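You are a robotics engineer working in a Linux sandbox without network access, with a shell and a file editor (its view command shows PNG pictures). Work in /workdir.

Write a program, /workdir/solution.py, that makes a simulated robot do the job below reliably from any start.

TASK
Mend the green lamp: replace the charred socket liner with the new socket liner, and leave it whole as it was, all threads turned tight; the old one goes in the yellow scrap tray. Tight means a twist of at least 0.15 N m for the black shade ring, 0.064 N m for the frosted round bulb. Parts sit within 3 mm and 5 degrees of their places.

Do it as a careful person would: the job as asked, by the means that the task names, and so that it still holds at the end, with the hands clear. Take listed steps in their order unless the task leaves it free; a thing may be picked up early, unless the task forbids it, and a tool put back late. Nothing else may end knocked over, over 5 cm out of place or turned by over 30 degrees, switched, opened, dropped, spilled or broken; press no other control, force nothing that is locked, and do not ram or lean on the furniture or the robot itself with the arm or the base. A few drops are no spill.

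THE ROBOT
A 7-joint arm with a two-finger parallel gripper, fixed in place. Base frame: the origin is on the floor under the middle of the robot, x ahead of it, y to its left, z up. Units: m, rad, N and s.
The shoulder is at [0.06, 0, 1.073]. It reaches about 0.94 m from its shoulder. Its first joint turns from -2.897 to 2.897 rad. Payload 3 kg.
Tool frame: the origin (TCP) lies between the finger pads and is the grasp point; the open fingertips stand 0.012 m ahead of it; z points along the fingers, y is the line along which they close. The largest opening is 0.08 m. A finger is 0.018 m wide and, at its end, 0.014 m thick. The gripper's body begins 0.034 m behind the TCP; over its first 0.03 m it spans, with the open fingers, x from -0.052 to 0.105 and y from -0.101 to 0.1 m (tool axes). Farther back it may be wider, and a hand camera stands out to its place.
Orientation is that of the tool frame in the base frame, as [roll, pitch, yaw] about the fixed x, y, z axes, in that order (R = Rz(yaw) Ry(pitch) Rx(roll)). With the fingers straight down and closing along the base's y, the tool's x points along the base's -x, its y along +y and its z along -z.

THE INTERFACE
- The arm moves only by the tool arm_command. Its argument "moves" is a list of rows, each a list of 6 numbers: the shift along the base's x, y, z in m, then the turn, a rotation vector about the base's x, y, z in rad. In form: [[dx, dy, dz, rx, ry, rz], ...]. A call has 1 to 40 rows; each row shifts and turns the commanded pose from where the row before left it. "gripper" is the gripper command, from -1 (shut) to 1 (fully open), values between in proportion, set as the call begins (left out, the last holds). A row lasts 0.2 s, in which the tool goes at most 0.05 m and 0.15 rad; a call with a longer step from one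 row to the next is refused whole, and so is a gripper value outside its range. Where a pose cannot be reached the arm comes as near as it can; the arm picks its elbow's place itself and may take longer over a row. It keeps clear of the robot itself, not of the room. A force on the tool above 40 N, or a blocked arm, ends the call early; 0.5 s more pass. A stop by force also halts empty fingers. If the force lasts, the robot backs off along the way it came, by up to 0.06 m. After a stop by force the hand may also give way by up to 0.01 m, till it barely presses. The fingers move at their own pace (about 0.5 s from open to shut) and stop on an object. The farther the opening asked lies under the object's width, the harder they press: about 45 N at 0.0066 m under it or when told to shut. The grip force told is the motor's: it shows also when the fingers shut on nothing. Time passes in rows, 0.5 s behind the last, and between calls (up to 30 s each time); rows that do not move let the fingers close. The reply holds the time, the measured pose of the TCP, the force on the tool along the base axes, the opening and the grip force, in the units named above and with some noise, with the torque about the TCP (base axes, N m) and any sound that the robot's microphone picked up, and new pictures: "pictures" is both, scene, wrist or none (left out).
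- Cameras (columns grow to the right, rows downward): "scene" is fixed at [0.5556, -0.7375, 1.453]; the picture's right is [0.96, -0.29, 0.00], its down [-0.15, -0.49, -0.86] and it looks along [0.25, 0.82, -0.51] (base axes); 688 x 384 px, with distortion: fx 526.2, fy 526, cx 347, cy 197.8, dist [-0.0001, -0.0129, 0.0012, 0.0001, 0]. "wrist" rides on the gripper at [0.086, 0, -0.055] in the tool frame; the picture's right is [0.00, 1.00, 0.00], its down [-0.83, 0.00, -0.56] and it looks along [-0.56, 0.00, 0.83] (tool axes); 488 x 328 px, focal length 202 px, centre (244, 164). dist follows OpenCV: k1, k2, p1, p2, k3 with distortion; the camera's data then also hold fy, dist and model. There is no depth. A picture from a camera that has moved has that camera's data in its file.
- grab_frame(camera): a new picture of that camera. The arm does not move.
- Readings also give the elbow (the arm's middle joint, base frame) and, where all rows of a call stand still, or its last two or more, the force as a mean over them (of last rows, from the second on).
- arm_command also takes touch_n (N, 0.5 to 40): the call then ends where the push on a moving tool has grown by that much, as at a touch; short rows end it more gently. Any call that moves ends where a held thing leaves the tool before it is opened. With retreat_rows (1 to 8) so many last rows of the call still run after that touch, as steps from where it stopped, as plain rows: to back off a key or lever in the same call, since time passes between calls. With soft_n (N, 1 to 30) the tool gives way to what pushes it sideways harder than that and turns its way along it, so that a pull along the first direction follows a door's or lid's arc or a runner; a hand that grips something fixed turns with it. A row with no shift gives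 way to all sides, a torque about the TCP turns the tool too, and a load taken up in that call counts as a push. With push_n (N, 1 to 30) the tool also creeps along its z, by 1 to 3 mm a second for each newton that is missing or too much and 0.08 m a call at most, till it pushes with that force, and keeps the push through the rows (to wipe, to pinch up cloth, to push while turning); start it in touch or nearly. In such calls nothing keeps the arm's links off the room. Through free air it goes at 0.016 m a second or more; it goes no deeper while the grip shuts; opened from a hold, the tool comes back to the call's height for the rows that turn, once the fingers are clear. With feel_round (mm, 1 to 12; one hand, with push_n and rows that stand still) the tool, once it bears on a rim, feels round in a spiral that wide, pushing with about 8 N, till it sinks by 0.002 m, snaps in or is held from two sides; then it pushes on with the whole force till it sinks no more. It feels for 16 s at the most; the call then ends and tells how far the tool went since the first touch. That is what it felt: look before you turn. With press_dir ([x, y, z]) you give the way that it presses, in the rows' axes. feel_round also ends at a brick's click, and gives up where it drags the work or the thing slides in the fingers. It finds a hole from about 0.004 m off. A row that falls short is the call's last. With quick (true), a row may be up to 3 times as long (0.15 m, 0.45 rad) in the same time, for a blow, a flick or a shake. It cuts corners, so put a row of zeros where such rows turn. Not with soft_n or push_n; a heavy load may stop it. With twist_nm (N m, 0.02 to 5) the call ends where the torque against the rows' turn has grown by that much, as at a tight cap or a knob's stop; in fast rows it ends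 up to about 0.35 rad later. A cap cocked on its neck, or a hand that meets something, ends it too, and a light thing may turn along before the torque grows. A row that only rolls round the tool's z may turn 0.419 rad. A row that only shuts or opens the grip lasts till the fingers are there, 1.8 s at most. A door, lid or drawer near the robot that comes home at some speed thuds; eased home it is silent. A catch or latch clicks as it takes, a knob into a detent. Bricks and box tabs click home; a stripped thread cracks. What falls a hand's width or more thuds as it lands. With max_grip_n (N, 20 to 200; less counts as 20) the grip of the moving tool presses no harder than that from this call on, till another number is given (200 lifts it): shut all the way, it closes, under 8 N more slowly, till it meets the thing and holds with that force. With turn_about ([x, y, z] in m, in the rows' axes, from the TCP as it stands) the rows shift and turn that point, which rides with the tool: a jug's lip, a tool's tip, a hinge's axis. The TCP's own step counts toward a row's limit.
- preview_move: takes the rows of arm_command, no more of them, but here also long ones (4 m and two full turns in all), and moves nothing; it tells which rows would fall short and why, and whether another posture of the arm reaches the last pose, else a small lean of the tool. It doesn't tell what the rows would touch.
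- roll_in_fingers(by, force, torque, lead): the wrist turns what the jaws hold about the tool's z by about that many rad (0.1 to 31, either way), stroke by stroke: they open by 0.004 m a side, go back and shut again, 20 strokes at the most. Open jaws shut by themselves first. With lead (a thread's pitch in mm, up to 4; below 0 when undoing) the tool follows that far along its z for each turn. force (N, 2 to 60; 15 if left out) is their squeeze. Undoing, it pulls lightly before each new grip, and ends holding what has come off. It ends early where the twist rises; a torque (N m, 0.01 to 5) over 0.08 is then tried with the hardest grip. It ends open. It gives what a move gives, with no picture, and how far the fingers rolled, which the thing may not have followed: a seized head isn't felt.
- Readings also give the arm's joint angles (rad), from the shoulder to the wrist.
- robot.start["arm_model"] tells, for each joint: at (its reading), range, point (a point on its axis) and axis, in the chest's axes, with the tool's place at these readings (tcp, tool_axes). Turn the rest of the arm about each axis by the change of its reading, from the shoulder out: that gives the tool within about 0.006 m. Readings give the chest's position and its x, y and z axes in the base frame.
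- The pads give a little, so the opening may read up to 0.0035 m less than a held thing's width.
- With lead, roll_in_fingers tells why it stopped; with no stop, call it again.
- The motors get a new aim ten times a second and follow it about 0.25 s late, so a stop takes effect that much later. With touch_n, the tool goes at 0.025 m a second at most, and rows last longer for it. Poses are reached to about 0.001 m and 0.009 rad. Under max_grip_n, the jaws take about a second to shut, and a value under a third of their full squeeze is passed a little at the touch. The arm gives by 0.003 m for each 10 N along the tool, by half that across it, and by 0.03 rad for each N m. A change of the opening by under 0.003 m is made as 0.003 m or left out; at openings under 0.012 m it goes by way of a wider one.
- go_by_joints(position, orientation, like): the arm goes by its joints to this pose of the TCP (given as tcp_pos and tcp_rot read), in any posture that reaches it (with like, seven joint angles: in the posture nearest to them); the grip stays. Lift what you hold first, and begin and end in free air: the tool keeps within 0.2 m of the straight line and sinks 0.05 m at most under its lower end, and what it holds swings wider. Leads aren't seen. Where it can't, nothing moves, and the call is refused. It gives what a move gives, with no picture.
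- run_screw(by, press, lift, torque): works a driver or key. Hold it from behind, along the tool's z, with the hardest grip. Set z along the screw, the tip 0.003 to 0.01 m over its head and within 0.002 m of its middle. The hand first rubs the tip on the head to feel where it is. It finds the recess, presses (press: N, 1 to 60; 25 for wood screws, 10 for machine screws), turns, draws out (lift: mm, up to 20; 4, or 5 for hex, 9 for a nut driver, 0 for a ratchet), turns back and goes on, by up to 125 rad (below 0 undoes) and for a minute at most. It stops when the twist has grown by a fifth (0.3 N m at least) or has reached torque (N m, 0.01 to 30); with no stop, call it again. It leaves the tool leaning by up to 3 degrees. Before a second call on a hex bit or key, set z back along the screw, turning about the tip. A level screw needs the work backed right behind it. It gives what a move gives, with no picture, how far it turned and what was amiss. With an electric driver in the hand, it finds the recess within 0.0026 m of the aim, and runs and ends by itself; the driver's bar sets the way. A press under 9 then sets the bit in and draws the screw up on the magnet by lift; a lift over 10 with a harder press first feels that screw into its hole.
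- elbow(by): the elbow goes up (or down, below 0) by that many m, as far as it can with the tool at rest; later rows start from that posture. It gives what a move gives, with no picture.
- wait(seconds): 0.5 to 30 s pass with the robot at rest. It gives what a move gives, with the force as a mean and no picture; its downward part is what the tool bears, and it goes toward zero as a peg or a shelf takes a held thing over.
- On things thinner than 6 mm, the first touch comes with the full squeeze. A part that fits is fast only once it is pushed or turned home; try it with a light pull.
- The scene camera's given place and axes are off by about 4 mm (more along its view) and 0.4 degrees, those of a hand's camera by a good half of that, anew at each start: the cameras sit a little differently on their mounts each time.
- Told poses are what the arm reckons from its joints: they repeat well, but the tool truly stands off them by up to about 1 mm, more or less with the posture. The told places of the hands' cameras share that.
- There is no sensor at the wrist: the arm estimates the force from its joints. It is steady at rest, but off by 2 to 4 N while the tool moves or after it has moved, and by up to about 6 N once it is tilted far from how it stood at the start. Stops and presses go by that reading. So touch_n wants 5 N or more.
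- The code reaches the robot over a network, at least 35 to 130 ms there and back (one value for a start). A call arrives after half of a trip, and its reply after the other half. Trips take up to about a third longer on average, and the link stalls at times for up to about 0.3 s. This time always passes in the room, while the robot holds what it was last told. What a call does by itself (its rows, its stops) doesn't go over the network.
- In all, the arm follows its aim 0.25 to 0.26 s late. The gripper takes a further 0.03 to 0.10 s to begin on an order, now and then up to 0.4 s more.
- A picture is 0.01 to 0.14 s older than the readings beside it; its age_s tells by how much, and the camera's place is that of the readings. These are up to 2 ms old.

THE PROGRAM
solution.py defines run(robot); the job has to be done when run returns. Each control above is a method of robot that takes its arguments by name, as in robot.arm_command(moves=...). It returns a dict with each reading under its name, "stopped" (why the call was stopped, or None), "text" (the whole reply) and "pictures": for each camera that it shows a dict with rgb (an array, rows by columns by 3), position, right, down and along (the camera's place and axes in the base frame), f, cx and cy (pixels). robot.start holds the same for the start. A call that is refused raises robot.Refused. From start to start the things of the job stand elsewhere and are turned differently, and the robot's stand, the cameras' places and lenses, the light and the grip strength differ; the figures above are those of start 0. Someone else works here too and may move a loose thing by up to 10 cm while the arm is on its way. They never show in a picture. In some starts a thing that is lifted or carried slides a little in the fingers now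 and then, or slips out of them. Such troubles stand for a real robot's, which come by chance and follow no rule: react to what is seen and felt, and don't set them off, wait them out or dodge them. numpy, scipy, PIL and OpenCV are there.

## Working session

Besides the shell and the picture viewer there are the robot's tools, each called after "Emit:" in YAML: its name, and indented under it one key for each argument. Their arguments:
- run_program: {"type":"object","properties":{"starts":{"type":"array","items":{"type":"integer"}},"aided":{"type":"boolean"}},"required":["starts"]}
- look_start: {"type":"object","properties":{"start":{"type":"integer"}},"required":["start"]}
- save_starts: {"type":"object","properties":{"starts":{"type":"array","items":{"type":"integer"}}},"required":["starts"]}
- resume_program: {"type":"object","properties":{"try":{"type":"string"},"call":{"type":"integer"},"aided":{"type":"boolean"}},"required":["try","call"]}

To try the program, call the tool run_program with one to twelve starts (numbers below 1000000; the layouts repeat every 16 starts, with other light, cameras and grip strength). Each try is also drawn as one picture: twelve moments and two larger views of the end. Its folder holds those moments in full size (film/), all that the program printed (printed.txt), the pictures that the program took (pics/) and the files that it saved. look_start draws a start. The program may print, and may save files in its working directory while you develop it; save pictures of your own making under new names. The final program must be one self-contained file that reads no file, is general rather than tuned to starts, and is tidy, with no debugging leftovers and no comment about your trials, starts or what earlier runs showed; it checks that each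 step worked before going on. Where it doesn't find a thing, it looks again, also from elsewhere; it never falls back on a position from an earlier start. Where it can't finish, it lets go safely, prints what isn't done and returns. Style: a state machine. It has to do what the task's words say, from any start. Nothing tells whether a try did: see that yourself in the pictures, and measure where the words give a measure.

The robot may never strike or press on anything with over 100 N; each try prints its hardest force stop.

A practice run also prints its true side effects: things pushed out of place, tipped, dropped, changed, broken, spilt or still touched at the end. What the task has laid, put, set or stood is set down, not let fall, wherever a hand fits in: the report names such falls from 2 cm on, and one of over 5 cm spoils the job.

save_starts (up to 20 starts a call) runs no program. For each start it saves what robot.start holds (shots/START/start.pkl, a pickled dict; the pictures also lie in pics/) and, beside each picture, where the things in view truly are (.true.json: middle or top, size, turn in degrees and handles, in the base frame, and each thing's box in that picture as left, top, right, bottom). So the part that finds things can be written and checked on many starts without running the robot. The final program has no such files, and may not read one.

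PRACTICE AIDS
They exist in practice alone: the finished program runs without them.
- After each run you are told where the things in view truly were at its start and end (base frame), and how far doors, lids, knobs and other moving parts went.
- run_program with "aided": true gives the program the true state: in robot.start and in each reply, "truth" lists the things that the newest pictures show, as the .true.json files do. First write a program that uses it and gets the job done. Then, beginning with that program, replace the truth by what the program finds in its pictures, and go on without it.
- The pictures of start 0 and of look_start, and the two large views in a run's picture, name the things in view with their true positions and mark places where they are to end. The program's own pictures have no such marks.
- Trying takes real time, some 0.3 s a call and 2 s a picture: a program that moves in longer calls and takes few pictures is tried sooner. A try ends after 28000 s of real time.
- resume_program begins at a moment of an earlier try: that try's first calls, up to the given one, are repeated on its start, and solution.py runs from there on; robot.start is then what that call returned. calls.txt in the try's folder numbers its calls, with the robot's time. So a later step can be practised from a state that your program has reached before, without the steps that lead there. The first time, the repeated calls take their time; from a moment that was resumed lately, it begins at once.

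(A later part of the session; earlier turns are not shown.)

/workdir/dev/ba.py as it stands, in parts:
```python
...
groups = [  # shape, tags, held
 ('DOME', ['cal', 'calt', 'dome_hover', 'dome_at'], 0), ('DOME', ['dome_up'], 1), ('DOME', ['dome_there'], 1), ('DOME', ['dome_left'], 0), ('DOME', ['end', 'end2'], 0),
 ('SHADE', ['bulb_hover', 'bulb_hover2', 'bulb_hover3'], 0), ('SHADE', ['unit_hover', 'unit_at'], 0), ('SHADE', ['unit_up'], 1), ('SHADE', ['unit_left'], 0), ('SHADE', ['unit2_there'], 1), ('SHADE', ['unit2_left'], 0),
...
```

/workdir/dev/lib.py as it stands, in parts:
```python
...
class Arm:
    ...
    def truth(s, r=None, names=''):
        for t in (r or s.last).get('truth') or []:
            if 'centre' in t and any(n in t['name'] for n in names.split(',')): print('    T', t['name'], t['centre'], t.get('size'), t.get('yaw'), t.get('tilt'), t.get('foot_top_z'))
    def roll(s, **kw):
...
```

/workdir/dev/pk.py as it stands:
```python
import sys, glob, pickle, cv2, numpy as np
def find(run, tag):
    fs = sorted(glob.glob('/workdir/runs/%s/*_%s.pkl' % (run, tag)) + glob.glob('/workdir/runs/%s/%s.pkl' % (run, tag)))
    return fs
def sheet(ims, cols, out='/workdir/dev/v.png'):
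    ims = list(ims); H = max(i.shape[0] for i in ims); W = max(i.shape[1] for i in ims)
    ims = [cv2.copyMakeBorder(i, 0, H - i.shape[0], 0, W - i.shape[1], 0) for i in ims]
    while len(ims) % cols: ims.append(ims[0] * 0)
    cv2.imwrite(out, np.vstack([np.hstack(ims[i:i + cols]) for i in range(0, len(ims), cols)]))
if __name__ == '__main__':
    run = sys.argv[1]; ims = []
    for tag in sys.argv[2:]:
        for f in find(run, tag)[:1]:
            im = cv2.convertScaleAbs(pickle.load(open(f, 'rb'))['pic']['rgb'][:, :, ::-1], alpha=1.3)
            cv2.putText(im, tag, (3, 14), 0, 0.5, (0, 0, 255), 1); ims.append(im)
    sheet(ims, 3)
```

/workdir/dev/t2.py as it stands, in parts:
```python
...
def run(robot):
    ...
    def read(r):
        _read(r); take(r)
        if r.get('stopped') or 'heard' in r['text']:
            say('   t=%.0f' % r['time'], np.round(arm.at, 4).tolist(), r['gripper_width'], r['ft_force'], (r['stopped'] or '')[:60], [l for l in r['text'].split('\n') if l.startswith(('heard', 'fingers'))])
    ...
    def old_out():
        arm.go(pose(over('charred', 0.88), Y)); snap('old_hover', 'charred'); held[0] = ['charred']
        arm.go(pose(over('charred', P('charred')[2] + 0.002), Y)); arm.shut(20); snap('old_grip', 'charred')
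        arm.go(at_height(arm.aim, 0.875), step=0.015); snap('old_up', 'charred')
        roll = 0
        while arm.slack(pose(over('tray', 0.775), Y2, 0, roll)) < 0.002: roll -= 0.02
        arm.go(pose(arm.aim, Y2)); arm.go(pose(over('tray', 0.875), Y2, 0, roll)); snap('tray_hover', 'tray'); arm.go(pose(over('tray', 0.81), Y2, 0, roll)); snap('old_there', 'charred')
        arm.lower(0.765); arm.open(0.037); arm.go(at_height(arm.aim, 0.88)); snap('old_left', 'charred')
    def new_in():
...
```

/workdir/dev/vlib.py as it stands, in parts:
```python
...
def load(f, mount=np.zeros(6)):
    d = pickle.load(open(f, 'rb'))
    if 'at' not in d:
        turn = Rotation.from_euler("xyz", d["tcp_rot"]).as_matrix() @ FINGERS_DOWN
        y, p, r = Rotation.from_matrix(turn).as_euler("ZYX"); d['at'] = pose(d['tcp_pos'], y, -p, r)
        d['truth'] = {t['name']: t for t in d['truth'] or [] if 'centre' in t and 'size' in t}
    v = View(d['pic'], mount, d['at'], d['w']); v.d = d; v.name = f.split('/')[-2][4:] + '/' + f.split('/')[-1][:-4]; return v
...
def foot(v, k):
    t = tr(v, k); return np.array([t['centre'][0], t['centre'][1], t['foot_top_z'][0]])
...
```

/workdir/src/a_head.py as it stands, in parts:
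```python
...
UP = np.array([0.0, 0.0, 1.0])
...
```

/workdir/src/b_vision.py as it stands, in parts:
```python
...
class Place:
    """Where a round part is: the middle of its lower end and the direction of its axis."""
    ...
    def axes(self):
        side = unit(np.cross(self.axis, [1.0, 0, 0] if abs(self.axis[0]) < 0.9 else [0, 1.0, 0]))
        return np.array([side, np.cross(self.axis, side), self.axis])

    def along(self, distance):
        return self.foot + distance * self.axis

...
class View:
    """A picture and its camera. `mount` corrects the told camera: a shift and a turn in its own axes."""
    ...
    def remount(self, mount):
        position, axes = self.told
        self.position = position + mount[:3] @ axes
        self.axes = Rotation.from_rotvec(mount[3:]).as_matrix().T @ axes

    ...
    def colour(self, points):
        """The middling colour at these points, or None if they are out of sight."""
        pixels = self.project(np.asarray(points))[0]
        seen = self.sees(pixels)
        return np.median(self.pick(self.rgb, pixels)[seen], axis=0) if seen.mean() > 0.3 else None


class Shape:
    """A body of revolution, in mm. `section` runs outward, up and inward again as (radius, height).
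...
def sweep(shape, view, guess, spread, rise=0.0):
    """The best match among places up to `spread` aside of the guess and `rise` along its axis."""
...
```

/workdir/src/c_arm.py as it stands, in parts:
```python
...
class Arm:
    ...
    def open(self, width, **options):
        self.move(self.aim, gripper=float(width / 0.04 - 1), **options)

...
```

View /workdir/dev/v.png

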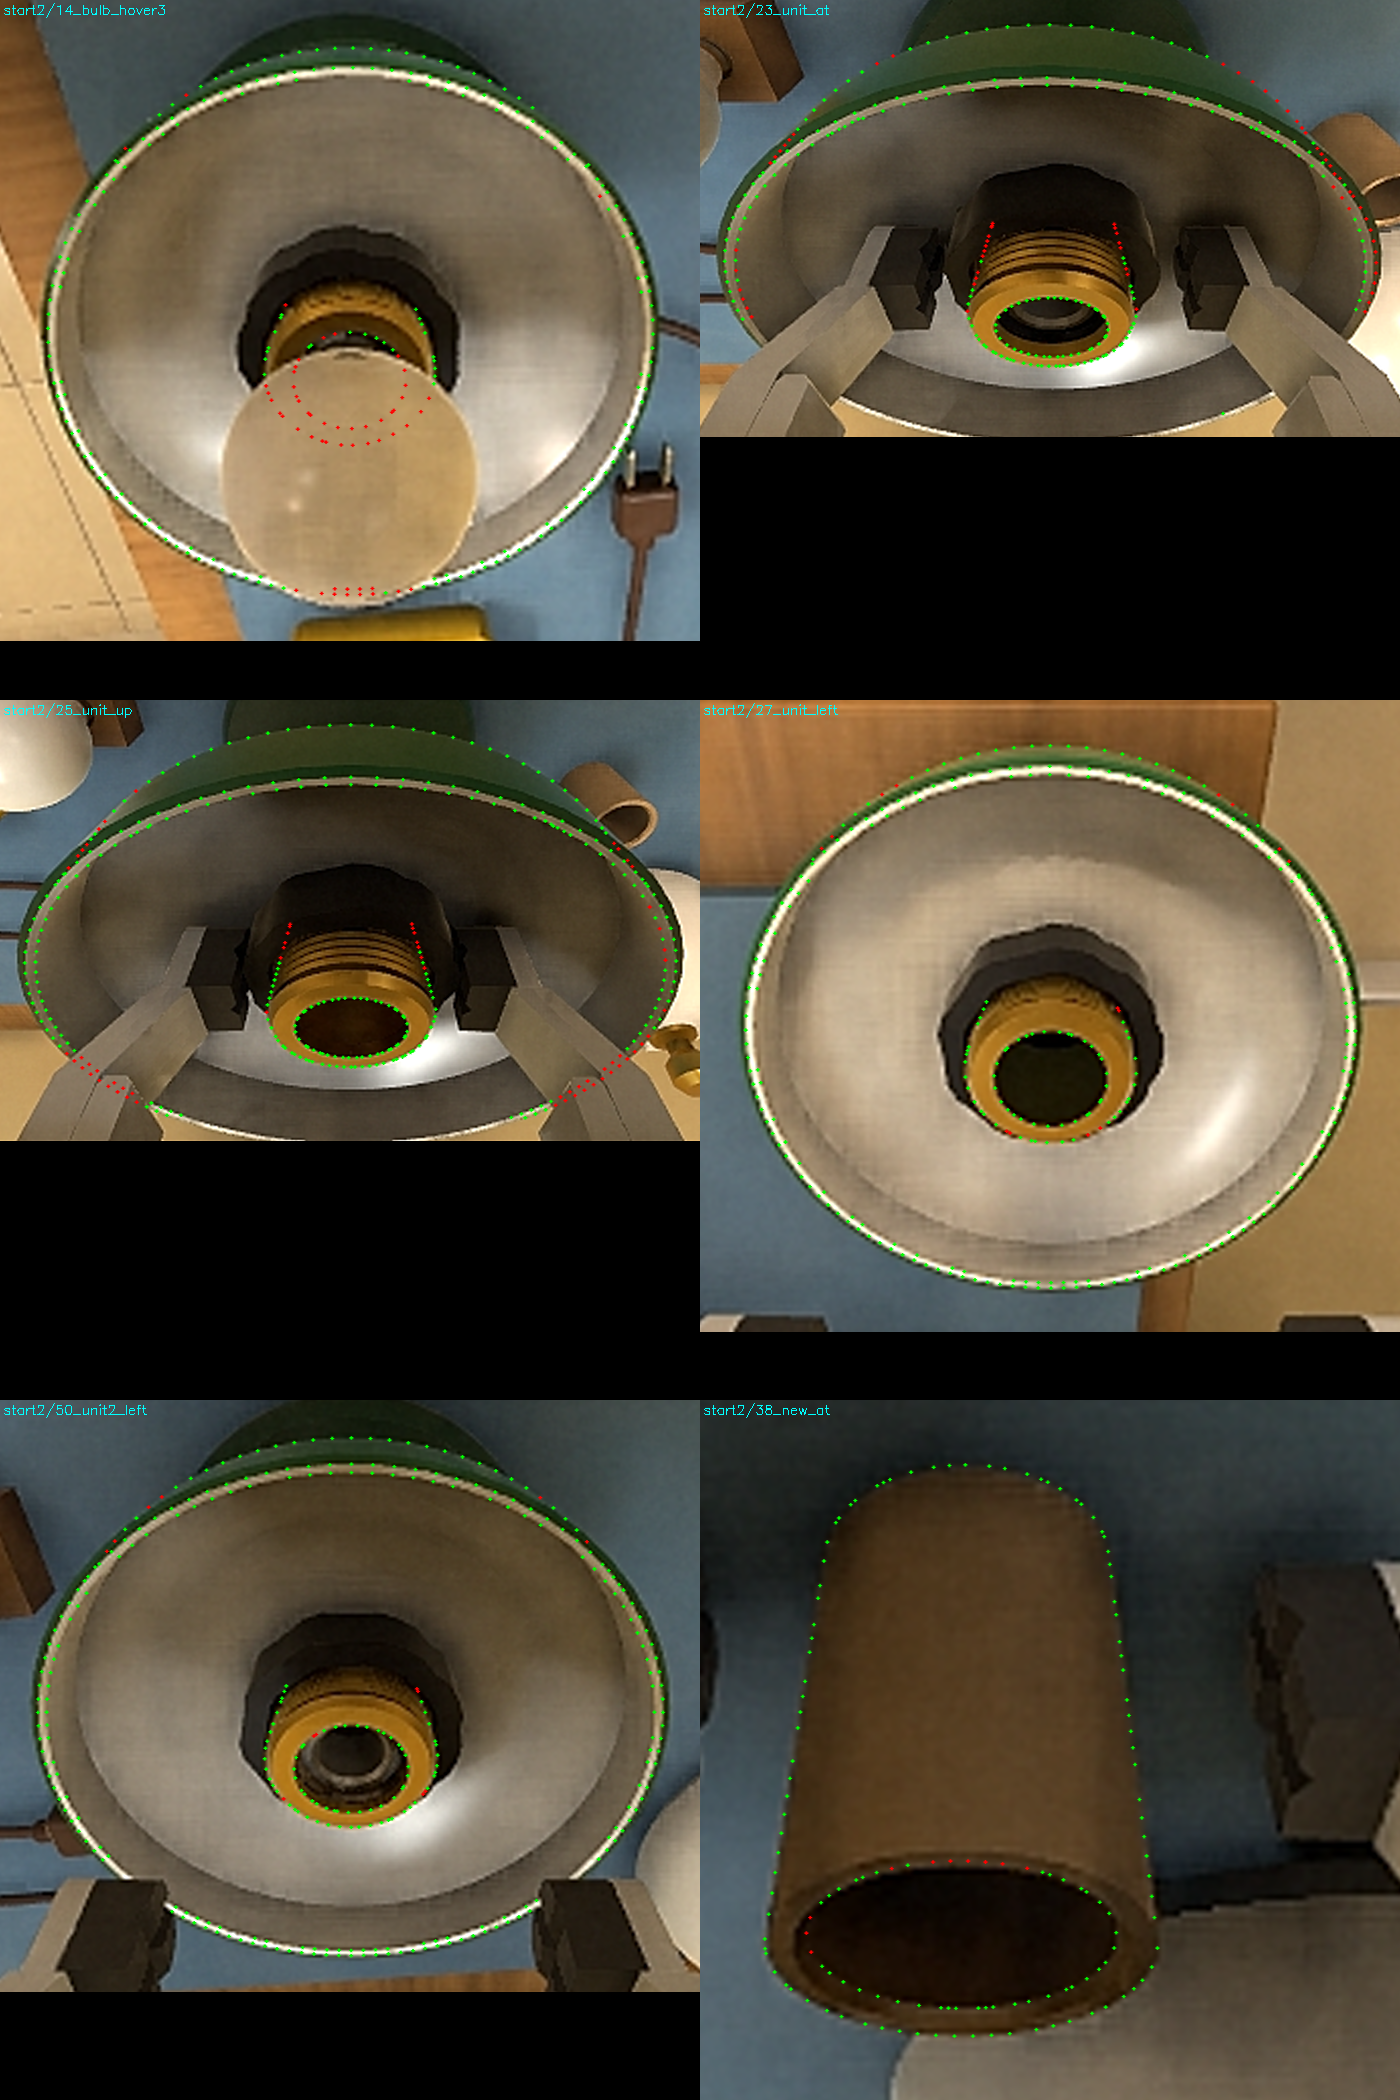

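```bash
cd /workdir && cat > src/b_shapes.py <<'EOF'


FINGER_OUTLINE = np.array([[x, y, z] for x in (-0.009, 0.009)
                           for y, z in ((0.001, 0.013), (0.015, 0.013), (0.001, -0.012), (0.006, -0.04), (0.04, -0.04))])
DOME = Shape([(0, 0), (62.1, 0), (62.1, 10.2), (61.4, 19.8), (59, 29.4), (55.2, 38), (50.5, 45.5), (44.4, 52.6),
              (36.6, 59), (28.5, 63.9), (18.7, 67.4), (11.5, 69.9), (11, 71.1), (5.9, 73.6), (6, 78.1),
              (10.9, 82.3), (11.8, 90.3), (8.9, 94.3), (0, 94.4)], sunk=8)
BULB = Shape([(0, 0), (2.9, 0), (6.8, 3.8), (6.7, 21.6), (7.8, 22.6), (9.6, 26.9), (13, 33), (16.7, 38)]
             + [(22.55 * np.cos(a), 53.3 + 22.55 * np.sin(a)) for a in np.radians(np.arange(-30, 91, 10))])
LINER = Shape([(11.3, 0), (14.2, 0), (14.3, 35.3), (11.3, 34.6), (11.3, 0)], rims=[(11.3, 34.6, -1)])
SHADE = Shape([(12, 0), (20, 0), (20, 11), (47, 13), (55.7, 22.5), (62, 25.2), (61.6, 40.7), (60.2, 40.2),
               (58, 28), (48, 17), (17.5, 15), (18, 36.4), (16.3, 39.2), (11.8, 39.3), (12, 0)],
              rims=[(61.6, 40.7, 1), (60.2, 40.2, -1), (11.8, 39.3, -1)])
BASE = Shape([(0, 0), (57.3, 0), (57.7, 10.6), (54.6, 16.8), (12, 22), (6.6, 26), (6.6, 41), (16.9, 44.7),
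              (19.1, 54.6), (11.1, 54.4), (11, 87.5), (7.2, 87.4), (7.2, 72), (0, 72)], rims=[(7.2, 87.4, -1)])
HOLE = Shape([(7.5, 0), (7.6, 0), (7.6, 0.1)], rims=[(7.5, 0, -1)])
EOF
cat > dev/v4.py <<'EOF'
from vlib import *
mounts = pickle.load(open('/workdir/dev/mounts.pkl', 'rb'))
runs = ['020_start1', '021_start0', '021_start2', '021_start3', '021_start5', '021_start8', '021_start12', '021_start4', '021_start15']
def err(m, ref):
    out = []
    for z in (0.0, 0.06, 0.11):
        q = np.array([0, 0.0711 - 0.563 * (z + 0.055), 0.0484 + 0.827 * (z + 0.055)]); d = m - ref
        e = d[:3] + np.cross(d[3:], q); out += list(e @ np.array([[0, 1, 0], [-.827, 0, -.563], [-.563, 0, .827]]))
    return np.array(out) * 1000
for tags in (('cal',), ('cal', 'calt'), ('over', 'cal', 'calt', 'dome_hover')):
  E = []; E2 = []
  for run in runs:
    vs = [load(f) for t in tags for f in find(run, t)[:3 if t == 'cal' else 1]]; ref = mounts[run.split('_')[1]]
    g = Place(foot(vs[0], 'dome')); A = []; b = []; sup = []
    for v in vs:
        p, s = sweep(DOME, v, g, 0.012, 0.012); p, s = fit(DOME, [v], p, (0.01, 0.01, 1e-4)); sup.append(s)
        c = p.along(0.035); q = c - v.position
        A.append(np.c_[np.eye(3), -v.axes.T, -np.cross(v.axes, q).T]); b.append(c)
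    A = np.vstack(A) / 0.0004; b = np.concatenate(b) / 0.0004
    x = np.linalg.solve(A.T @ A + np.diag(np.r_[0, 0, 0, 1 / np.array([.002, .002, .004, .004, .004, .004])] ** 2), A.T @ b)
    m = x[3:].copy(); E.append(err(m, ref))
    for v in vs: v.remount(m)
    m2 = m.copy(); p, s = fit(DOME, vs, Place(x[:3] - 0.035 * UP), (0.01, 0.01, 1e-4), m2); E2.append(err(m2, ref))
    if len(tags) == 2: print(run, np.round(sup, 2), E[-1], 'res', np.abs(A @ x - b).max() * .4)
  print(tags, 'rms', np.sqrt(np.mean(np.square(E), 0)), 'joint', np.sqrt(np.mean(np.square(E2), 0)))
EOF
cd dev && time python v4.py
```

```text
('cal',) rms [0.29 0.22 1.36 0.16 0.11 1.36 0.09 0.06 1.36] joint [0.22 0.13 2.05 0.13 0.09 2.05 0.09 0.08 2.05]
020_start1 [0.94 0.96 0.89 0.94] [ 0.12  0.1   1.49  0.1   0.01  1.49  0.08 -0.07  1.49] res 0.43126847347593866
021_start0 [0.91 0.95 0.88 0.92] [ 0.19 -0.02  0.64  0.1   0.    0.64  0.03  0.03  0.64] res 0.27822165491998024
021_start2 [0.92 0.95 0.9  0.94] [-0.04 -0.38 -0.33  0.04 -0.19 -0.33  0.11 -0.04 -0.33] res 0.19510334620226788
021_start3 [0.82 0.86 0.81 0.87] [-0.19 -0.34  0.33 -0.1  -0.18  0.33 -0.03 -0.06  0.33] res 0.12680087583271415
021_start5 [0.95 0.97 0.91 0.92] [-0.39 -0.1   1.26 -0.14 -0.05  1.26  0.08 -0.01  1.26] res 0.20597850581725652
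021_start8 [0.82 0.89 0.83 0.84] [0.26 0.03 0.41 0.12 0.02 0.41 0.01 0.01 0.41] res 0.1760392790865808
021_start12 [0.89 0.9  0.82 0.84] [-0.28 -0.08 -0.34 -0.18 -0.04 -0.34 -0.1  -0.01 -0.34] res 0.19089645754356754
021_start4 [0.88 0.86 0.86 0.84] [ 0.46 -0.02 -0.31  0.2   0.   -0.31 -0.    0.03 -0.31] res 0.17688527444715874
021_start15 [0.92 0.96 0.94 0.94] [ 0.25  0.33  0.48  0.22  0.13  0.48  0.2  -0.04  0.48] res 0.23543207933671512
('cal', 'calt') rms [0.27 0.21 0.75 0.15 0.1  0.75 0.09 0.04 0.75] joint [0.23 0.12 0.84 0.14 0.08 0.84 0.12 0.06 0.84]
('over', 'cal', 'calt', 'dome_hover') rms [0.22 0.18 0.72 0.19 0.09 0.72 0.17 0.05 0.72] joint [0.17 0.12 0.64 0.12 0.07 0.64 0.1  0.04 0.64]
real	0m28.708s
user	0m29.345s
sys	0m0.617s
```

```bash
cd /workdir && cat > dev/v5.py <<'EOF'
from vlib import *
import json
U = np.array([1, -1, 0]) / 2 ** .5; V = np.array([1, 1, 0]) / 2 ** .5
def lg(c): return None if c is None else np.round([np.log((c[2] + 3) / (c[0] + 3)), np.log((c[2] + 3) / (c[1] + 3)), c.mean()], 2).tolist()
for s in range(16):
    st = pickle.load(open('/workdir/shots/%d/start.pkl' % s, 'rb'))
    T = json.load(open(glob.glob('/workdir/shots/%d/**/*scene.true.json' % s, recursive=True)[0]))
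    T = T if isinstance(T, list) else T.get('things', T)
    L = np.array([t for t in T if 'dome' in t['name']][0]['centre']) * [1, 1, 0]
    out = []
    for cam in ('scene', 'wrist'):
        v = View(st['pictures'][cam]); b = np.log((v.rgb[..., 2] + 3) / (v.rgb[..., 0] + 3))
        board = v.colour([L + u * U + w * V + 0.751 * UP for u in np.arange(-.3, .3, .02) for w in np.arange(-.06, .2, .02)])
        tray = v.colour([L + (0.218 + u) * U + (w - .01) * V + 0.755 * UP for u in (-.02, 0, .02) for w in (-.02, 0, .02)])
        dome = v.colour([L + u * U + w * V + 0.88 * UP for u in (-.02, 0, .02) for w in (-.02, 0, .02)])
        out += [cam[0], lg(board), lg(tray), lg(dome), np.round(np.percentile(b, [50, 99]), 2).tolist()]
    print(s, *out)
EOF
cd dev && python v5.py
```

```text
0 s [0.3199999928474426, 0.09000000357627869, 70.48999786376953] [-1.4800000190734863, -1.2400000095367432, 93.62000274658203] [-0.11999999731779099, -0.10000000149011612, 153.07000732421875] [-0.57, 0.38] w [0.3199999928474426, 0.11999999731779099, 73.55000305175781] [-1.4500000476837158, -1.190000057220459, 96.05999755859375] [-0.11999999731779099, -0.07000000029802322, 158.80999755859375] [-0.44, 0.4]
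1 s [0.18000000715255737, 0.05000000074505806, 66.69000244140625] [-1.6699999570846558, -1.340000033378601, 97.63999938964844] [-0.27000001072883606, -0.1599999964237213, 151.1699981689453] [-0.72, 0.25] w [0.20000000298023224, 0.05999999865889549, 83.33000183105469] [-1.6799999475479126, -1.3799999952316284, 116.95999908447266] [-0.25, -0.15000000596046448, 175.8699951171875] [-0.57, 0.27]
2 s [0.2800000011920929, 0.07999999821186066, 80.19000244140625] [-1.3300000429153442, -1.0700000524520874, 90.19999694824219] [-0.07000000029802322, -0.07999999821186066, 152.6300048828125] [-0.52, 0.41] w [0.18000000715255737, 0.019999999552965164, 98.38999938964844] [-1.5299999713897705, -1.25, 125.86000061035156] [-0.27000001072883606, -0.17000000178813934, 159.72999572753906] [-0.52, 0.27]
3 s [0.30000001192092896, 0.07000000029802322, 56.529998779296875] [-1.6299999952316284, -1.3600000143051147, 76.33999633789062] [-0.1599999964237213, -0.12999999523162842, 117.87999725341797] [-0.6, 0.38] w [0.27000001072883606, 0.07999999821186066, 68.8499984741211] [-1.3700000047683716, -1.100000023841858, 98.9000015258789] [-0.18000000715255737, -0.10999999940395355, 138.8300018310547] [-0.47, 0.38]
4 s [0.12999999523162842, -0.05000000074505806, 75.47000122070312] [-1.7799999713897705, -1.4900000095367432, 53.81999969482422] [-0.17000000178813934, -0.11999999731779099, 155.52999877929688] [-0.61, 0.34] w [0.4000000059604645, 0.11999999731779099, 91.55999755859375] [-1.4199999570846558, -1.25, 113.87000274658203] [-0.30000001192092896, -0.23999999463558197, 28.8799991607666] [-0.34, 0.48]
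5 s [0.20999999344348907, 0.019999999552965164, 66.33000183105469] [-1.4500000476837158, -1.1799999475479126, 87.52999877929688] [-0.15000000596046448, -0.11999999731779099, 177.4199981689453] [-0.64, 0.31] w [0.18000000715255737, 0.009999999776482582, 81.88999938964844] [-1.600000023841858, -1.340000033378601, 125.41000366210938] [-0.23000000417232513, -0.1599999964237213, 222.63999938964844] [-0.54, 0.27]
6 s [0.18000000715255737, 0.03999999910593033, 73.22000122070312] [-1.5700000524520874, -1.25, 102.63999938964844] [-0.20000000298023224, -0.11999999731779099, 162.38999938964844] [-0.69, 0.28] w [0.20000000298023224, 0.07000000029802322, 92.4800033569336] [-1.600000023841858, -1.309999942779541, 130.3699951171875] [-0.2199999988079071, -0.11999999731779099, 191.8800048828125] [-0.6, 0.26]
7 s [0.18000000715255737, 0.03999999910593033, 66.75] [-1.3899999856948853, -1.1299999952316284, 78.05999755859375] [-0.20000000298023224, -0.12999999523162842, 146.27999877929688] [-0.67, 0.3] w [0.2199999988079071, 0.07999999821186066, 80.16000366210938] [-1.559999942779541, -1.2699999809265137, 91.94000244140625] [-0.20999999344348907, -0.12999999523162842, 152.27000427246094] [-0.56, 0.29]
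8 s [0.33000001311302185, 0.07999999821186066, 77.48999786376953] [-1.6100000143051147, -1.3899999856948853, 86.48999786376953] [-0.15000000596046448, -0.15000000596046448, 146.3699951171875] [-0.4, 0.4] w [0.23999999463558197, 0.05000000074505806, 78.7300033569336] [-1.4900000095367432, -1.2300000190734863, 93.83000183105469] [-0.20000000298023224, -0.12999999523162842, 148.94000244140625] [-0.49, 0.32]
9 s [0.23999999463558197, 0.07000000029802322, 86.05000305175781] [-1.409999966621399, -1.0800000429153442, 68.16000366210938] [-0.23000000417232513, -0.12999999523162842, 204.4499969482422] [-0.6, 0.3] w [0.2199999988079071, 0.03999999910593033, 77.98999786376953] [-0.27000001072883606, -0.17000000178813934, 110.52999877929688] [-0.20000000298023224, -0.14000000059604645, 193.72999572753906] [-0.49, 0.32]
10 s [0.27000001072883606, 0.07999999821186066, 88.36000061035156] [-1.4700000286102295, -1.2200000286102295, 113.91999816894531] [-0.17000000178813934, -0.11999999731779099, 182.8699951171875] [-0.56, 0.35] w [0.18000000715255737, 0.009999999776482582, 84.38999938964844] [-1.5700000524520874, -1.2999999523162842, 108.9800033569336] [-0.20000000298023224, -0.10999999940395355, 155.11000061035156] [-0.5, 0.32]
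11 s [0.1899999976158142, 0.07000000029802322, 94.55000305175781] [-1.4800000190734863, -1.2100000381469727, 128.07000732421875] [-0.1899999976158142, -0.10999999940395355, 218.02999877929688] [-0.59, 0.31] w [0.17000000178813934, 0.019999999552965164, 97.80999755859375] [-1.590000033378601, -1.3200000524520874, 118.54000091552734] [-0.23999999463558197, -0.17000000178813934, 226.8800048828125] [-0.54, 0.27]
12 s [0.25, 0.05999999865889549, 71.26000213623047] [-1.5499999523162842, -1.2699999809265137, 101.63999938964844] [-0.2199999988079071, -0.14000000059604645, 175.1300048828125] [-0.52, 0.34] w [0.30000001192092896, 0.07999999821186066, 74.43000030517578] [-1.5499999523162842, -1.3600000143051147, 110.16999816894531] [-0.14000000059604645, -0.10999999940395355, 188.36000061035156] [-0.42, 0.42]
13 s [0.20000000298023224, 0.03999999910593033, 74.44999694824219] [-1.5499999523162842, -1.25, 99.30000305175781] [-0.20000000298023224, -0.14000000059604645, 162.72000122070312] [-0.68, 0.29] w [0.3199999928474426, 0.09000000357627869, 88.05000305175781] [-1.5199999809265137, -1.2999999523162842, 114.01000213623047] [-0.12999999523162842, -0.10000000149011612, 172.82000732421875] [-0.48, 0.39]
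14 s [0.23000000417232513, 0.07999999821186066, 80.19999694824219] [-1.4800000190734863, -1.2000000476837158, 91.37000274658203] [-0.20999999344348907, -0.12999999523162842, 190.44000244140625] [-0.62, 0.31] w [-0.07000000029802322, -0.14000000059604645, 79.51000213623047] [-0.5600000023841858, -0.3400000035762787, 26.65999984741211] [-0.20999999344348907, -0.11999999731779099, 222.83999633789062] [-0.5, 0.3]
15 s [0.3400000035762787, 0.10999999940395355, 94.93000030517578] [-1.4199999570846558, -1.2100000381469727, 96.80999755859375] [-0.11999999731779099, -0.10999999940395355, 214.5800018310547] [-0.45, 0.4] w [0.03999999910593033, -0.07000000029802322, 83.68000030517578] [-0.550000011920929, -0.33000001311302185, 33.130001068115234] [-0.25999999046325684, -0.1599999964237213, 220.22000122070312] [-0.55, 0.27]
```

```bash
cd /workdir && cat > src/a_head.py <<'EOF'
"""Mend the green lamp: take it apart, swap the charred socket liner for the new one, build it up again.

The dome is parked on the board and the bulb in its wooden block. The brass shell, the shade and the ring
come off and go back as one piece, called "shade" here. All parts are round, so they are found by fitting
their outlines to the wrist camera's pictures. Lengths are in m, those of the outlines in mm.
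"""
from collections import Counter, namedtuple
from enum import Enum

import cv2
import numpy as np
from scipy.spatial.transform import Rotation

UP = np.array([0.0, 0.0, 1.0])
FLAT = np.array([1.0, 1.0, 0.0])
FINGERS_DOWN = np.diag([-1.0, 1.0, -1.0])


class Setback(Exception):
    """A step did not work out; the state machine looks again and repeats it."""


# ---------------------------------------------------------------- geometry

def unit(v):
    v = np.asarray(v, float)
    return v / np.maximum(np.linalg.norm(v, axis=-1, keepdims=True), 1e-12)


def heading(angle):
    return np.array([np.cos(angle), np.sin(angle), 0.0])


def wrap(angle):
    return (angle + np.pi) % (2 * np.pi) - np.pi


def apart(a, b):
    """Distance on the level."""
    return np.linalg.norm(np.asarray(a)[..., :2] - np.asarray(b)[..., :2], axis=-1)


def square_grid(middle, spread, step):
    ticks = step * np.arange(-int(spread / step), int(spread / step) + 1)
    return middle + np.stack(np.meshgrid(ticks, ticks, [0.0]), -1)[:, :, 0]


def pose(point, yaw, tilt=0.0, roll=0.0):
    """Hand pose. The wrist camera looks along yaw; tilt swings the fingertips that way, roll to its left."""
    return np.array([point[0], point[1], point[2], yaw, tilt, roll], float)


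def frame(hand):
    return Rotation.from_euler("ZYX", [hand[3], -hand[4], hand[5]]).as_matrix() @ FINGERS_DOWN


def carried(points, hand):
    return hand[:3] + points @ frame(hand).T


def raised(hand, dz):
    moved = np.array(hand, float)
    moved[2] += dz
    return moved


def at_height(hand, z):
    return raised(hand, z - hand[2])


class Place:
    """Where a round part is: the middle of its lower end and the direction of its axis."""

    def __init__(self, foot, axis=UP):
        self.foot = np.array(foot, float)
        self.axis = unit(axis)
        side = unit(np.cross(self.axis, [1.0, 0, 0] if abs(self.axis[0]) < 0.9 else [0, 1.0, 0]))
        self.axes = np.array([side, np.cross(self.axis, side), self.axis])
        self.lean = np.arccos(np.clip(self.axis[2], -1, 1))

    def along(self, distance):
        return self.foot + distance * self.axis

    def local(self, points):
        return (points - self.foot) @ self.axes.T

    def seen_from(self, hand):
        return Place((self.foot - hand[:3]) @ frame(hand), self.axis @ frame(hand))

    def carried_by(self, hand):
        return Place(carried(self.foot, hand), frame(hand) @ self.axis)
EOF
cat > src/b_vision.py <<'EOF'


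class Shape:
    """A body of revolution. `section` runs outward, up and inward again as (radius, height).
    `rims` are circles that show as edges: (radius, height, 1 if brighter inside or -1 if outside)."""

    AROUND = np.linspace(0, 2 * np.pi, 121)
    CELL = 0.00025
    MARGIN = 0.03

    def __init__(self, section, rims=()):
        self.section = np.array(section, float) / 1000
        self.rims = np.array(rims, float).reshape(-1, 3) / [1000, 1000, 1]
        self.radius, self.height = self.section.max(axis=0)
        skin = []
        for a, b in zip(self.section[:-1], self.section[1:]):
            normal = unit([b[1] - a[1], a[0] - b[0]])
            skin += [np.r_[point, normal] for point in np.linspace(a, b, int(np.linalg.norm(b - a) / 0.0015) + 2)]
        skin = np.array(skin)
        self.surface = np.concatenate([self.spun(skin[:, :2]), self.spun(skin[:, 2:])], -1)
        self.points = self.surface[::5, ::6, :3].reshape(-1, 3)
        size = (np.array([self.height + 2 * self.MARGIN, self.radius + self.MARGIN]) / self.CELL).astype(int)
        solid = np.zeros(size, np.uint8)
        cv2.fillPoly(solid, [np.round((self.section + [0, self.MARGIN]) / self.CELL).astype(np.int32)], 1)
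        self.field = self.CELL * (cv2.distanceTransform(1 - solid, cv2.DIST_L2, 5)
                                  - cv2.distanceTransform(solid, cv2.DIST_L2, 5))

    def spun(self, profile):
        r, z = profile[:, :1], profile[:, 1:2]
        return np.stack([r * np.cos(self.AROUND), r * np.sin(self.AROUND), z + 0 * self.AROUND], -1)

    def distance(self, points):
        """From the body to points in its own frame; below 0 inside."""
        column = np.minimum(np.hypot(points[..., 0], points[..., 1]) / self.CELL + 0.5, self.field.shape[1] - 1)
        row = np.clip((points[..., 2] + self.MARGIN) / self.CELL + 0.5, 0, self.field.shape[0] - 1)
        return self.field[row.astype(int), column.astype(int)]

    def hides(self, place, points, eye):
        """Which of the points lie behind this body, seen from the eye."""
        points, bound = place.local(points), np.hypot(self.radius, self.height / 2)
        rays = unit(place.local(eye) - points)
        to_middle = UP * self.height / 2 - points
        nearest = (to_middle * rays).sum(axis=1)
        hidden = (to_middle ** 2).sum(axis=1) - nearest ** 2 < bound ** 2
        steps = np.maximum(nearest[hidden, None] + np.arange(-bound, bound, 0.001), 0.0015)
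        probes = points[hidden, None] + rays[hidden, None] * steps[..., None]
        hidden[hidden] = (self.distance(probes) < -1.2 * self.CELL).any(axis=1)
        return hidden

    def edges(self, place, view, spacing=2.5):
        """Points of the outlines and rims in sight, their normals across the line of sight, their signs."""
        eye = place.local(view.position)
        ring = self.spun(self.rims).reshape(-1, 3)
        outward = unit(np.cross(np.cross(UP, ring), eye - ring)) * np.sign(eye[2] - ring[:, 2:])
        found = [np.c_[ring, outward, np.repeat(self.rims[:, 2], len(self.AROUND))]]
        facing = ((eye - self.surface[..., :3]) * self.surface[..., 3:]).sum(-1)
        for a, b in ((np.s_[:-1], np.s_[1:]), (np.s_[:, :-1], np.s_[:, 1:])):
            flips = facing[a] * facing[b] < 0
            share = (facing[a][flips] / (facing[a][flips] - facing[b][flips]))[:, None]
            found.append(np.c_[self.surface[a][flips] * (1 - share) + self.surface[b][flips] * share, 0 * share])
        found = np.vstack(found)
        points = place.foot + found[:, :3] @ place.axes
        pixels = view.project(points)[0]
        keep = np.flatnonzero(view.sees(pixels))
        keep = keep[~self.hides(place, points[keep], view.position)]
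        keep = keep[np.unique((pixels[keep] / spacing).astype(int) @ [4096, 1], return_index=True)[1]]
        for shape, where in view.blockers:
            keep = keep[~shape.hides(where, points[keep], view.position)]
        return points[keep], unit(found[keep, 3:6]) @ place.axes, found[keep, 6]


# ---------------------------------------------------------------- pictures

class View:
    """A picture with its camera, and what is known to stand in the way in it."""

    def __init__(self, picture, mount=np.zeros(6)):
        self.f = picture["f"]
        self.centre = np.array([picture["cx"], picture["cy"]]) - 0.5
        self.told = np.array(picture["position"]), unit([picture[k] for k in ("right", "down", "along")])
        self.remount(mount)
        self.rgb = cv2.GaussianBlur(picture["rgb"].astype(np.float32), (0, 0), 0.6)
        self.soft = cv2.GaussianBlur(self.rgb, (0, 0), 1.0)
        self.slopes = [cv2.Sobel(self.soft, cv2.CV_32F, dx, 1 - dx) / 8 for dx in (1, 0)]
        self.clear = np.zeros(self.rgb.shape[:2], np.uint8)
        self.clear[3:-12, 3:-3] = 1
        self.blockers = []

    def remount(self, mount):
        """Correct the told camera by a shift and a turn in its own axes."""
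        position, axes = self.told
        self.position = position + mount[:3] @ axes
        self.axes = Rotation.from_rotvec(mount[3:]).as_matrix().T @ axes

    def cover(self, corners):
        cv2.fillConvexPoly(self.clear, cv2.convexHull(self.project(corners)[0].astype(np.int32)), 0)

    def project(self, points):
        local = (points - self.position) @ self.axes.T
        depth = np.maximum(local[..., 2], 1e-3)
        return local[..., :2] * (self.f / depth)[..., None] + self.centre, depth

    def ray(self, pixel):
        return unit(np.r_[(np.asarray(pixel) - self.centre) / self.f, 1.0] @ self.axes)

    def on_level(self, pixel, z):
        ray = self.ray(pixel)
        return self.position + ray * (z - self.position[2]) / ray[2]

    @staticmethod
    def pick(image, pixels):
        grid = np.clip(pixels, -9, 2000).astype(np.float32).reshape(-1, pixels.shape[-2], 2)
        return cv2.remap(image, grid, None, cv2.INTER_LINEAR).reshape(pixels.shape[:-1] + image.shape[2:])

    def sees(self, pixels):
        return self.pick(self.clear, pixels) > 0

    def shows(self, mask, points):
        """Whether the picture's mask is set where these points lie."""
        return self.pick(mask.astype(np.uint8) * self.clear, self.project(points)[0]) > 0

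    def colour(self, points):
        return np.median(self.pick(self.rgb, self.project(points)[0]), axis=0)

    def blueness(self, against=0):
        """Blue against red (0) or green (1), counted from that of the bluest things in sight."""
        ratio = np.log((self.soft[..., 2] + 6) / (self.soft[..., against] + 6))
        return ratio - np.clip(np.percentile(ratio, 99), 0.2 - 0.2 * against, 0.7)

    def blue(self):
        return (self.blueness() > -0.28) & (self.blueness(1) > -0.22)

    def yellow(self):
        return self.blueness(1) < -0.9


def largest_patch(mask):
    """The outline of the largest patch in a mask, or None."""
    patches = cv2.findContours(mask.astype(np.uint8), cv2.RETR_EXTERNAL, cv2.CHAIN_APPROX_NONE)[0]
    return max(patches, key=cv2.contourArea) if patches else None


def sweep(shape, view, guess, spread, rise=0.0):
    """The best match among places up to `spread` aside of the guess and `rise` above or below it."""
    points, normals, signs = shape.edges(guess, view, spacing=3.5)
    if len(points) < 8:
        return guess, 0.0
    step = 1.5 * np.linalg.norm(guess.along(shape.height / 2) - view.position) / view.f
    levels = step * np.arange(-int(rise / step), int(rise / step) + 1)
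    shifts = np.vstack([square_grid(z * UP, spread, step).reshape(-1, 3) for z in levels])
    across = unit(normals @ view.axes[:2].T)
    scores = []
    for some in np.array_split(shifts, len(shifts) // 2000 + 1):
        gx, gy = (view.pick(slope, view.project(points + some[:, None])[0]) for slope in view.slopes)
        change = gx * across[:, :1] + gy * across[:, 1:]
        askew = np.linalg.norm(gx * across[:, 1:] - gy * across[:, :1], axis=-1)
        strength = np.linalg.norm(change, axis=-1) * (change.sum(-1) * signs <= 0)
        scores.append((np.maximum(strength - 1.5 * askew, 0) / (strength + 4)).sum(axis=1) / (len(points) + 4))
    scores = np.concatenate(scores)
    return Place(guess.foot + shifts[np.argmax(scores)], guess.axis), scores.max()


def edge_misses(view, edges, window):
    """For each edge point: how many pixels farther out the picture has its edge, and how strong that is."""
    points, normals, signs = edges
    across = unit(normals @ view.axes[:2].T)
    offsets = np.arange(-window - 1, window + 1.25, 0.5)
    line = view.project(points)[0][:, None] + across[:, None] * offsets[:, None]
    beside = across[:, None, ::-1] * [1, -1]
    colours = sum(view.pick(view.rgb, line + k * beside) for k in (-1, 0, 1)) / 3
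    change = colours[:, 2:] - colours[:, :-2]
    strength = np.linalg.norm(change, axis=-1) * (change.sum(-1) * signs[:, None] <= 0)
    before, here, after = strength[:, :-2], strength[:, 1:-1], strength[:, 2:]
    peaks = np.where((here >= before) & (here > after), here, 0)
    best = np.argmax(np.sqrt(peaks) * np.exp(-0.5 * (offsets[2:-2] / window) ** 2), axis=1)
    before, here, after, peak = (x[np.arange(len(best)), best] for x in (before, here, after, peaks))
    return offsets[2:-2][best] + 0.25 * (after - before) / np.maximum(2 * here - before - after, 1e-3), peak


def fit(shape, view, guess, height, lean):
    """Pull the shape onto the picture's edges; the guess may be off by about that height and lean.
    Returns the place and the share of the shape's edges that the picture bears out."""
    loose = np.array([0.01, 0.01, height, lean, lean, lean])
    place, support = guess, 0.0
    for window in (3.0, 3.0, 2.5, 2.0, 1.5, 1.5):
        points, normals, _ = edges = shape.edges(place, view)
        if len(points) < 10:
            return guess, 0.0
        misses, strength = edge_misses(view, edges, window)
        weights = strength ** 2 / (strength ** 2 + 5 ** 2)
        middle = place.along(shape.height / 2)
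        scale = view.f / view.project(points)[1] / np.linalg.norm(normals @ view.axes[:2].T, axis=1)
        rows = np.c_[normals, np.cross(points - middle, normals)] * scale[:, None]
        off = np.r_[middle - guess.along(shape.height / 2), np.cross(guess.axis, place.axis)]
        change = np.zeros(6)
        for _ in range(4):
            weighted = rows.T * weights / (1 + ((misses - rows @ change) / (0.5 * window)) ** 2) ** 2
            change = np.linalg.solve(weighted @ rows + np.diag(loose ** -2), weighted @ misses - off / loose ** 2)
        support = np.mean(weights * (np.abs(misses - rows @ change) < 0.7))
        axis = Rotation.from_rotvec(change[3:]).apply(place.axis)
        place = Place(middle + change[:3] - axis * shape.height / 2, axis)
    return place, support
EOF
cat > src/b_shapes.py <<'EOF'


# ---------------------------------------------------------------- the things

DOME = Shape([(57, 0), (60, 0), (62.1, 10.2), (61.4, 19.8), (59, 29.4), (55.2, 38), (50.5, 45.5), (44.4, 52.6),
              (36.6, 59), (28.5, 63.9), (18.7, 67.4), (11.5, 69.9), (11, 71.1), (5.9, 73.6), (6, 78.1),
              (10.9, 82.3), (11.8, 90.3), (8.9, 94.3), (0, 94.4), (0, 10), (57, 10), (57, 0)])
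BULB = Shape([(0, 0), (2.9, 0), (6.8, 3.8), (6.7, 21.6), (7.8, 22.6), (9.6, 26.9), (13, 33), (16.7, 38)]
             + [(22.55 * np.cos(a), 53.3 + 22.55 * np.sin(a)) for a in np.radians(np.arange(-30, 91, 10))])
LINER = Shape([(11.3, 0), (14.2, 0), (14.3, 35.3), (11.3, 34.6), (11.3, 0)], rims=[(11.3, 34.6, -1)])
SHADE = Shape([(12, 0), (20, 0), (20, 11), (47, 13), (55.7, 22.5), (62, 25.2), (61.6, 40.7), (60.2, 40.2),
               (58, 28), (48, 17), (17.5, 15), (18, 36.4), (16.3, 39.2), (11.8, 39.3), (12, 0)],
              rims=[(61.6, 40.7, 1), (60.2, 40.2, -1), (11.8, 39.3, -1)])
BASE = Shape([(0, 0), (57.3, 0), (57.7, 10.6), (54.6, 16.8), (12, 22), (6.6, 26), (6.6, 41), (16.9, 44.7),
              (19.1, 54.6), (11.1, 54.4), (11, 87.5), (7.2, 87.4), (7.2, 72), (0, 72)], rims=[(7.2, 87.4, -1)])
HOLE = Shape([(7.5, 17.9), (7.6, 18)], rims=[(7.5, 18, -1)])
BLOCK = Shape([(7.5, 0), (21, 0), (21, 18), (7.5, 18), (7.5, 0)])
TRAY = Shape([(0, 0), (56, 0), (56, 22), (38, 22), (38, 4), (0, 4)])
FINGER_OUTLINE = np.array([[x, y, z] for x in (-0.009, 0.009) for y, z in
                           ((0.001, 0.013), (0.015, 0.013), (0.001, -0.012), (0.006, -0.04), (0.04, -0.04))])
EOF
cat > dev/vlib.py <<'EOF'
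import sys, os, glob, pickle, time
sys.path.insert(0, '/workdir/dev')
from pk import find, sheet
for f in ('a_head', 'b_vision', 'b_shapes'): exec(open('/workdir/src/%s.py' % f).read())
np.set_printoptions(suppress=True, linewidth=170, precision=2)
MOUNTS = pickle.load(open('/workdir/dev/mounts.pkl', 'rb'))
RUNS = ['020_start1', '021_start0', '021_start2', '021_start3', '021_start5', '021_start8', '021_start12', '021_start4', '021_start15']
U = np.array([1, -1, 0]) / 2 ** .5; V = np.array([1, 1, 0]) / 2 ** .5
def load(f, mount=None, fingers=True):
    d = pickle.load(open(f, 'rb'))
    if mount is None: mount = MOUNTS[f.split('/')[-2].split('_')[1]]
    if 'at' not in d:
        turn = Rotation.from_euler("xyz", d["tcp_rot"]).as_matrix() @ FINGERS_DOWN
        y, p, r = Rotation.from_matrix(turn).as_euler("ZYX"); d['at'] = pose(d['tcp_pos'], y, -p, r)
        d['truth'] = {t['name']: t for t in d['truth'] or [] if 'centre' in t and 'size' in t}
    v = View(d['pic'], mount); v.d = d; v.name = f.split('/')[-2][4:] + '/' + f.split('/')[-1][:-4]
    if fingers:
        for side in (1, -1): v.cover(carried((FINGER_OUTLINE + [0, d['w'] / 2, 0]) * [1, side, 1], d['at']))
    return v
def tr(v, k): return [t for n, t in v.d['truth'].items() if k in n][0]
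def foot(v, k):
    t = tr(v, k); return np.array([t['centre'][0], t['centre'][1], t['foot_top_z'][0]])
def draw(v, items, size=480, pad=12, gain=1.4):
    E = [s.edges(p, v, 3.5) for s, p in items]
    px = np.vstack([v.project(e[0])[0] for e in E if len(e[0])] or [np.array([[0, 0], [488, 328.]])])
    lo, hi = px.min(0) - pad, px.max(0) + pad; k = size / (hi - lo).max()
    M = np.array([[k, 0, -lo[0] * k], [0, k, -lo[1] * k]])
    im = cv2.warpAffine(cv2.convertScaleAbs(v.d['pic']['rgb'][:, :, ::-1], alpha=gain), M, (size, int((hi - lo)[1] * k)), flags=cv2.INTER_CUBIC)
    for e in E:
        if not len(e[0]): continue
        m, s = edge_misses(v, e, 1.5)
        for p, mm, ss in zip(v.project(e[0])[0], m, s):
            cv2.circle(im, tuple(np.round((p - lo) * k * 16).astype(int).tolist()), 20, (0, 255, 0) if ss > 5 and abs(mm) < .8 else (0, 0, 255), -1, cv2.LINE_AA, 4)
    cv2.putText(im, v.name, (3, 14), 0, 0.45, (255, 255, 0), 1); return im
EOF
cat > dev/v6.py <<'EOF'
from vlib import *
ims = []
def masks(v, name):
    im = cv2.convertScaleAbs(v.rgb[:, :, ::-1], alpha=1.2); im[v.blue()] = im[v.blue()] * 0.5 + [127, 0, 0]; im[v.yellow()] = (0, 0, 255)
    cv2.putText(im, name, (3, 14), 0, 0.5, (0, 255, 0), 1); return cv2.resize(im, (366, 246), interpolation=cv2.INTER_AREA)
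for run in RUNS[:8]:
    v = load(find(run, 'over')[0]); ims.append(masks(v, v.name))
for run, tag in (('021_start5', 'old_left'), ('021_start12', 'tray_hover'), ('021_start0', 'tray_hover'), ('021_start2', 'dome_left')):
    v = load(find(run, tag)[0]); ims.append(masks(v, v.name))
for s in (1, 4, 8, 15):
    ims.append(masks(View(pickle.load(open('/workdir/shots/%d/start.pkl' % s, 'rb'))['pictures']['scene']), str(s)))
sheet(ims, 4)
EOF
cd dev && python v6.py
```

```text
(no output)
```

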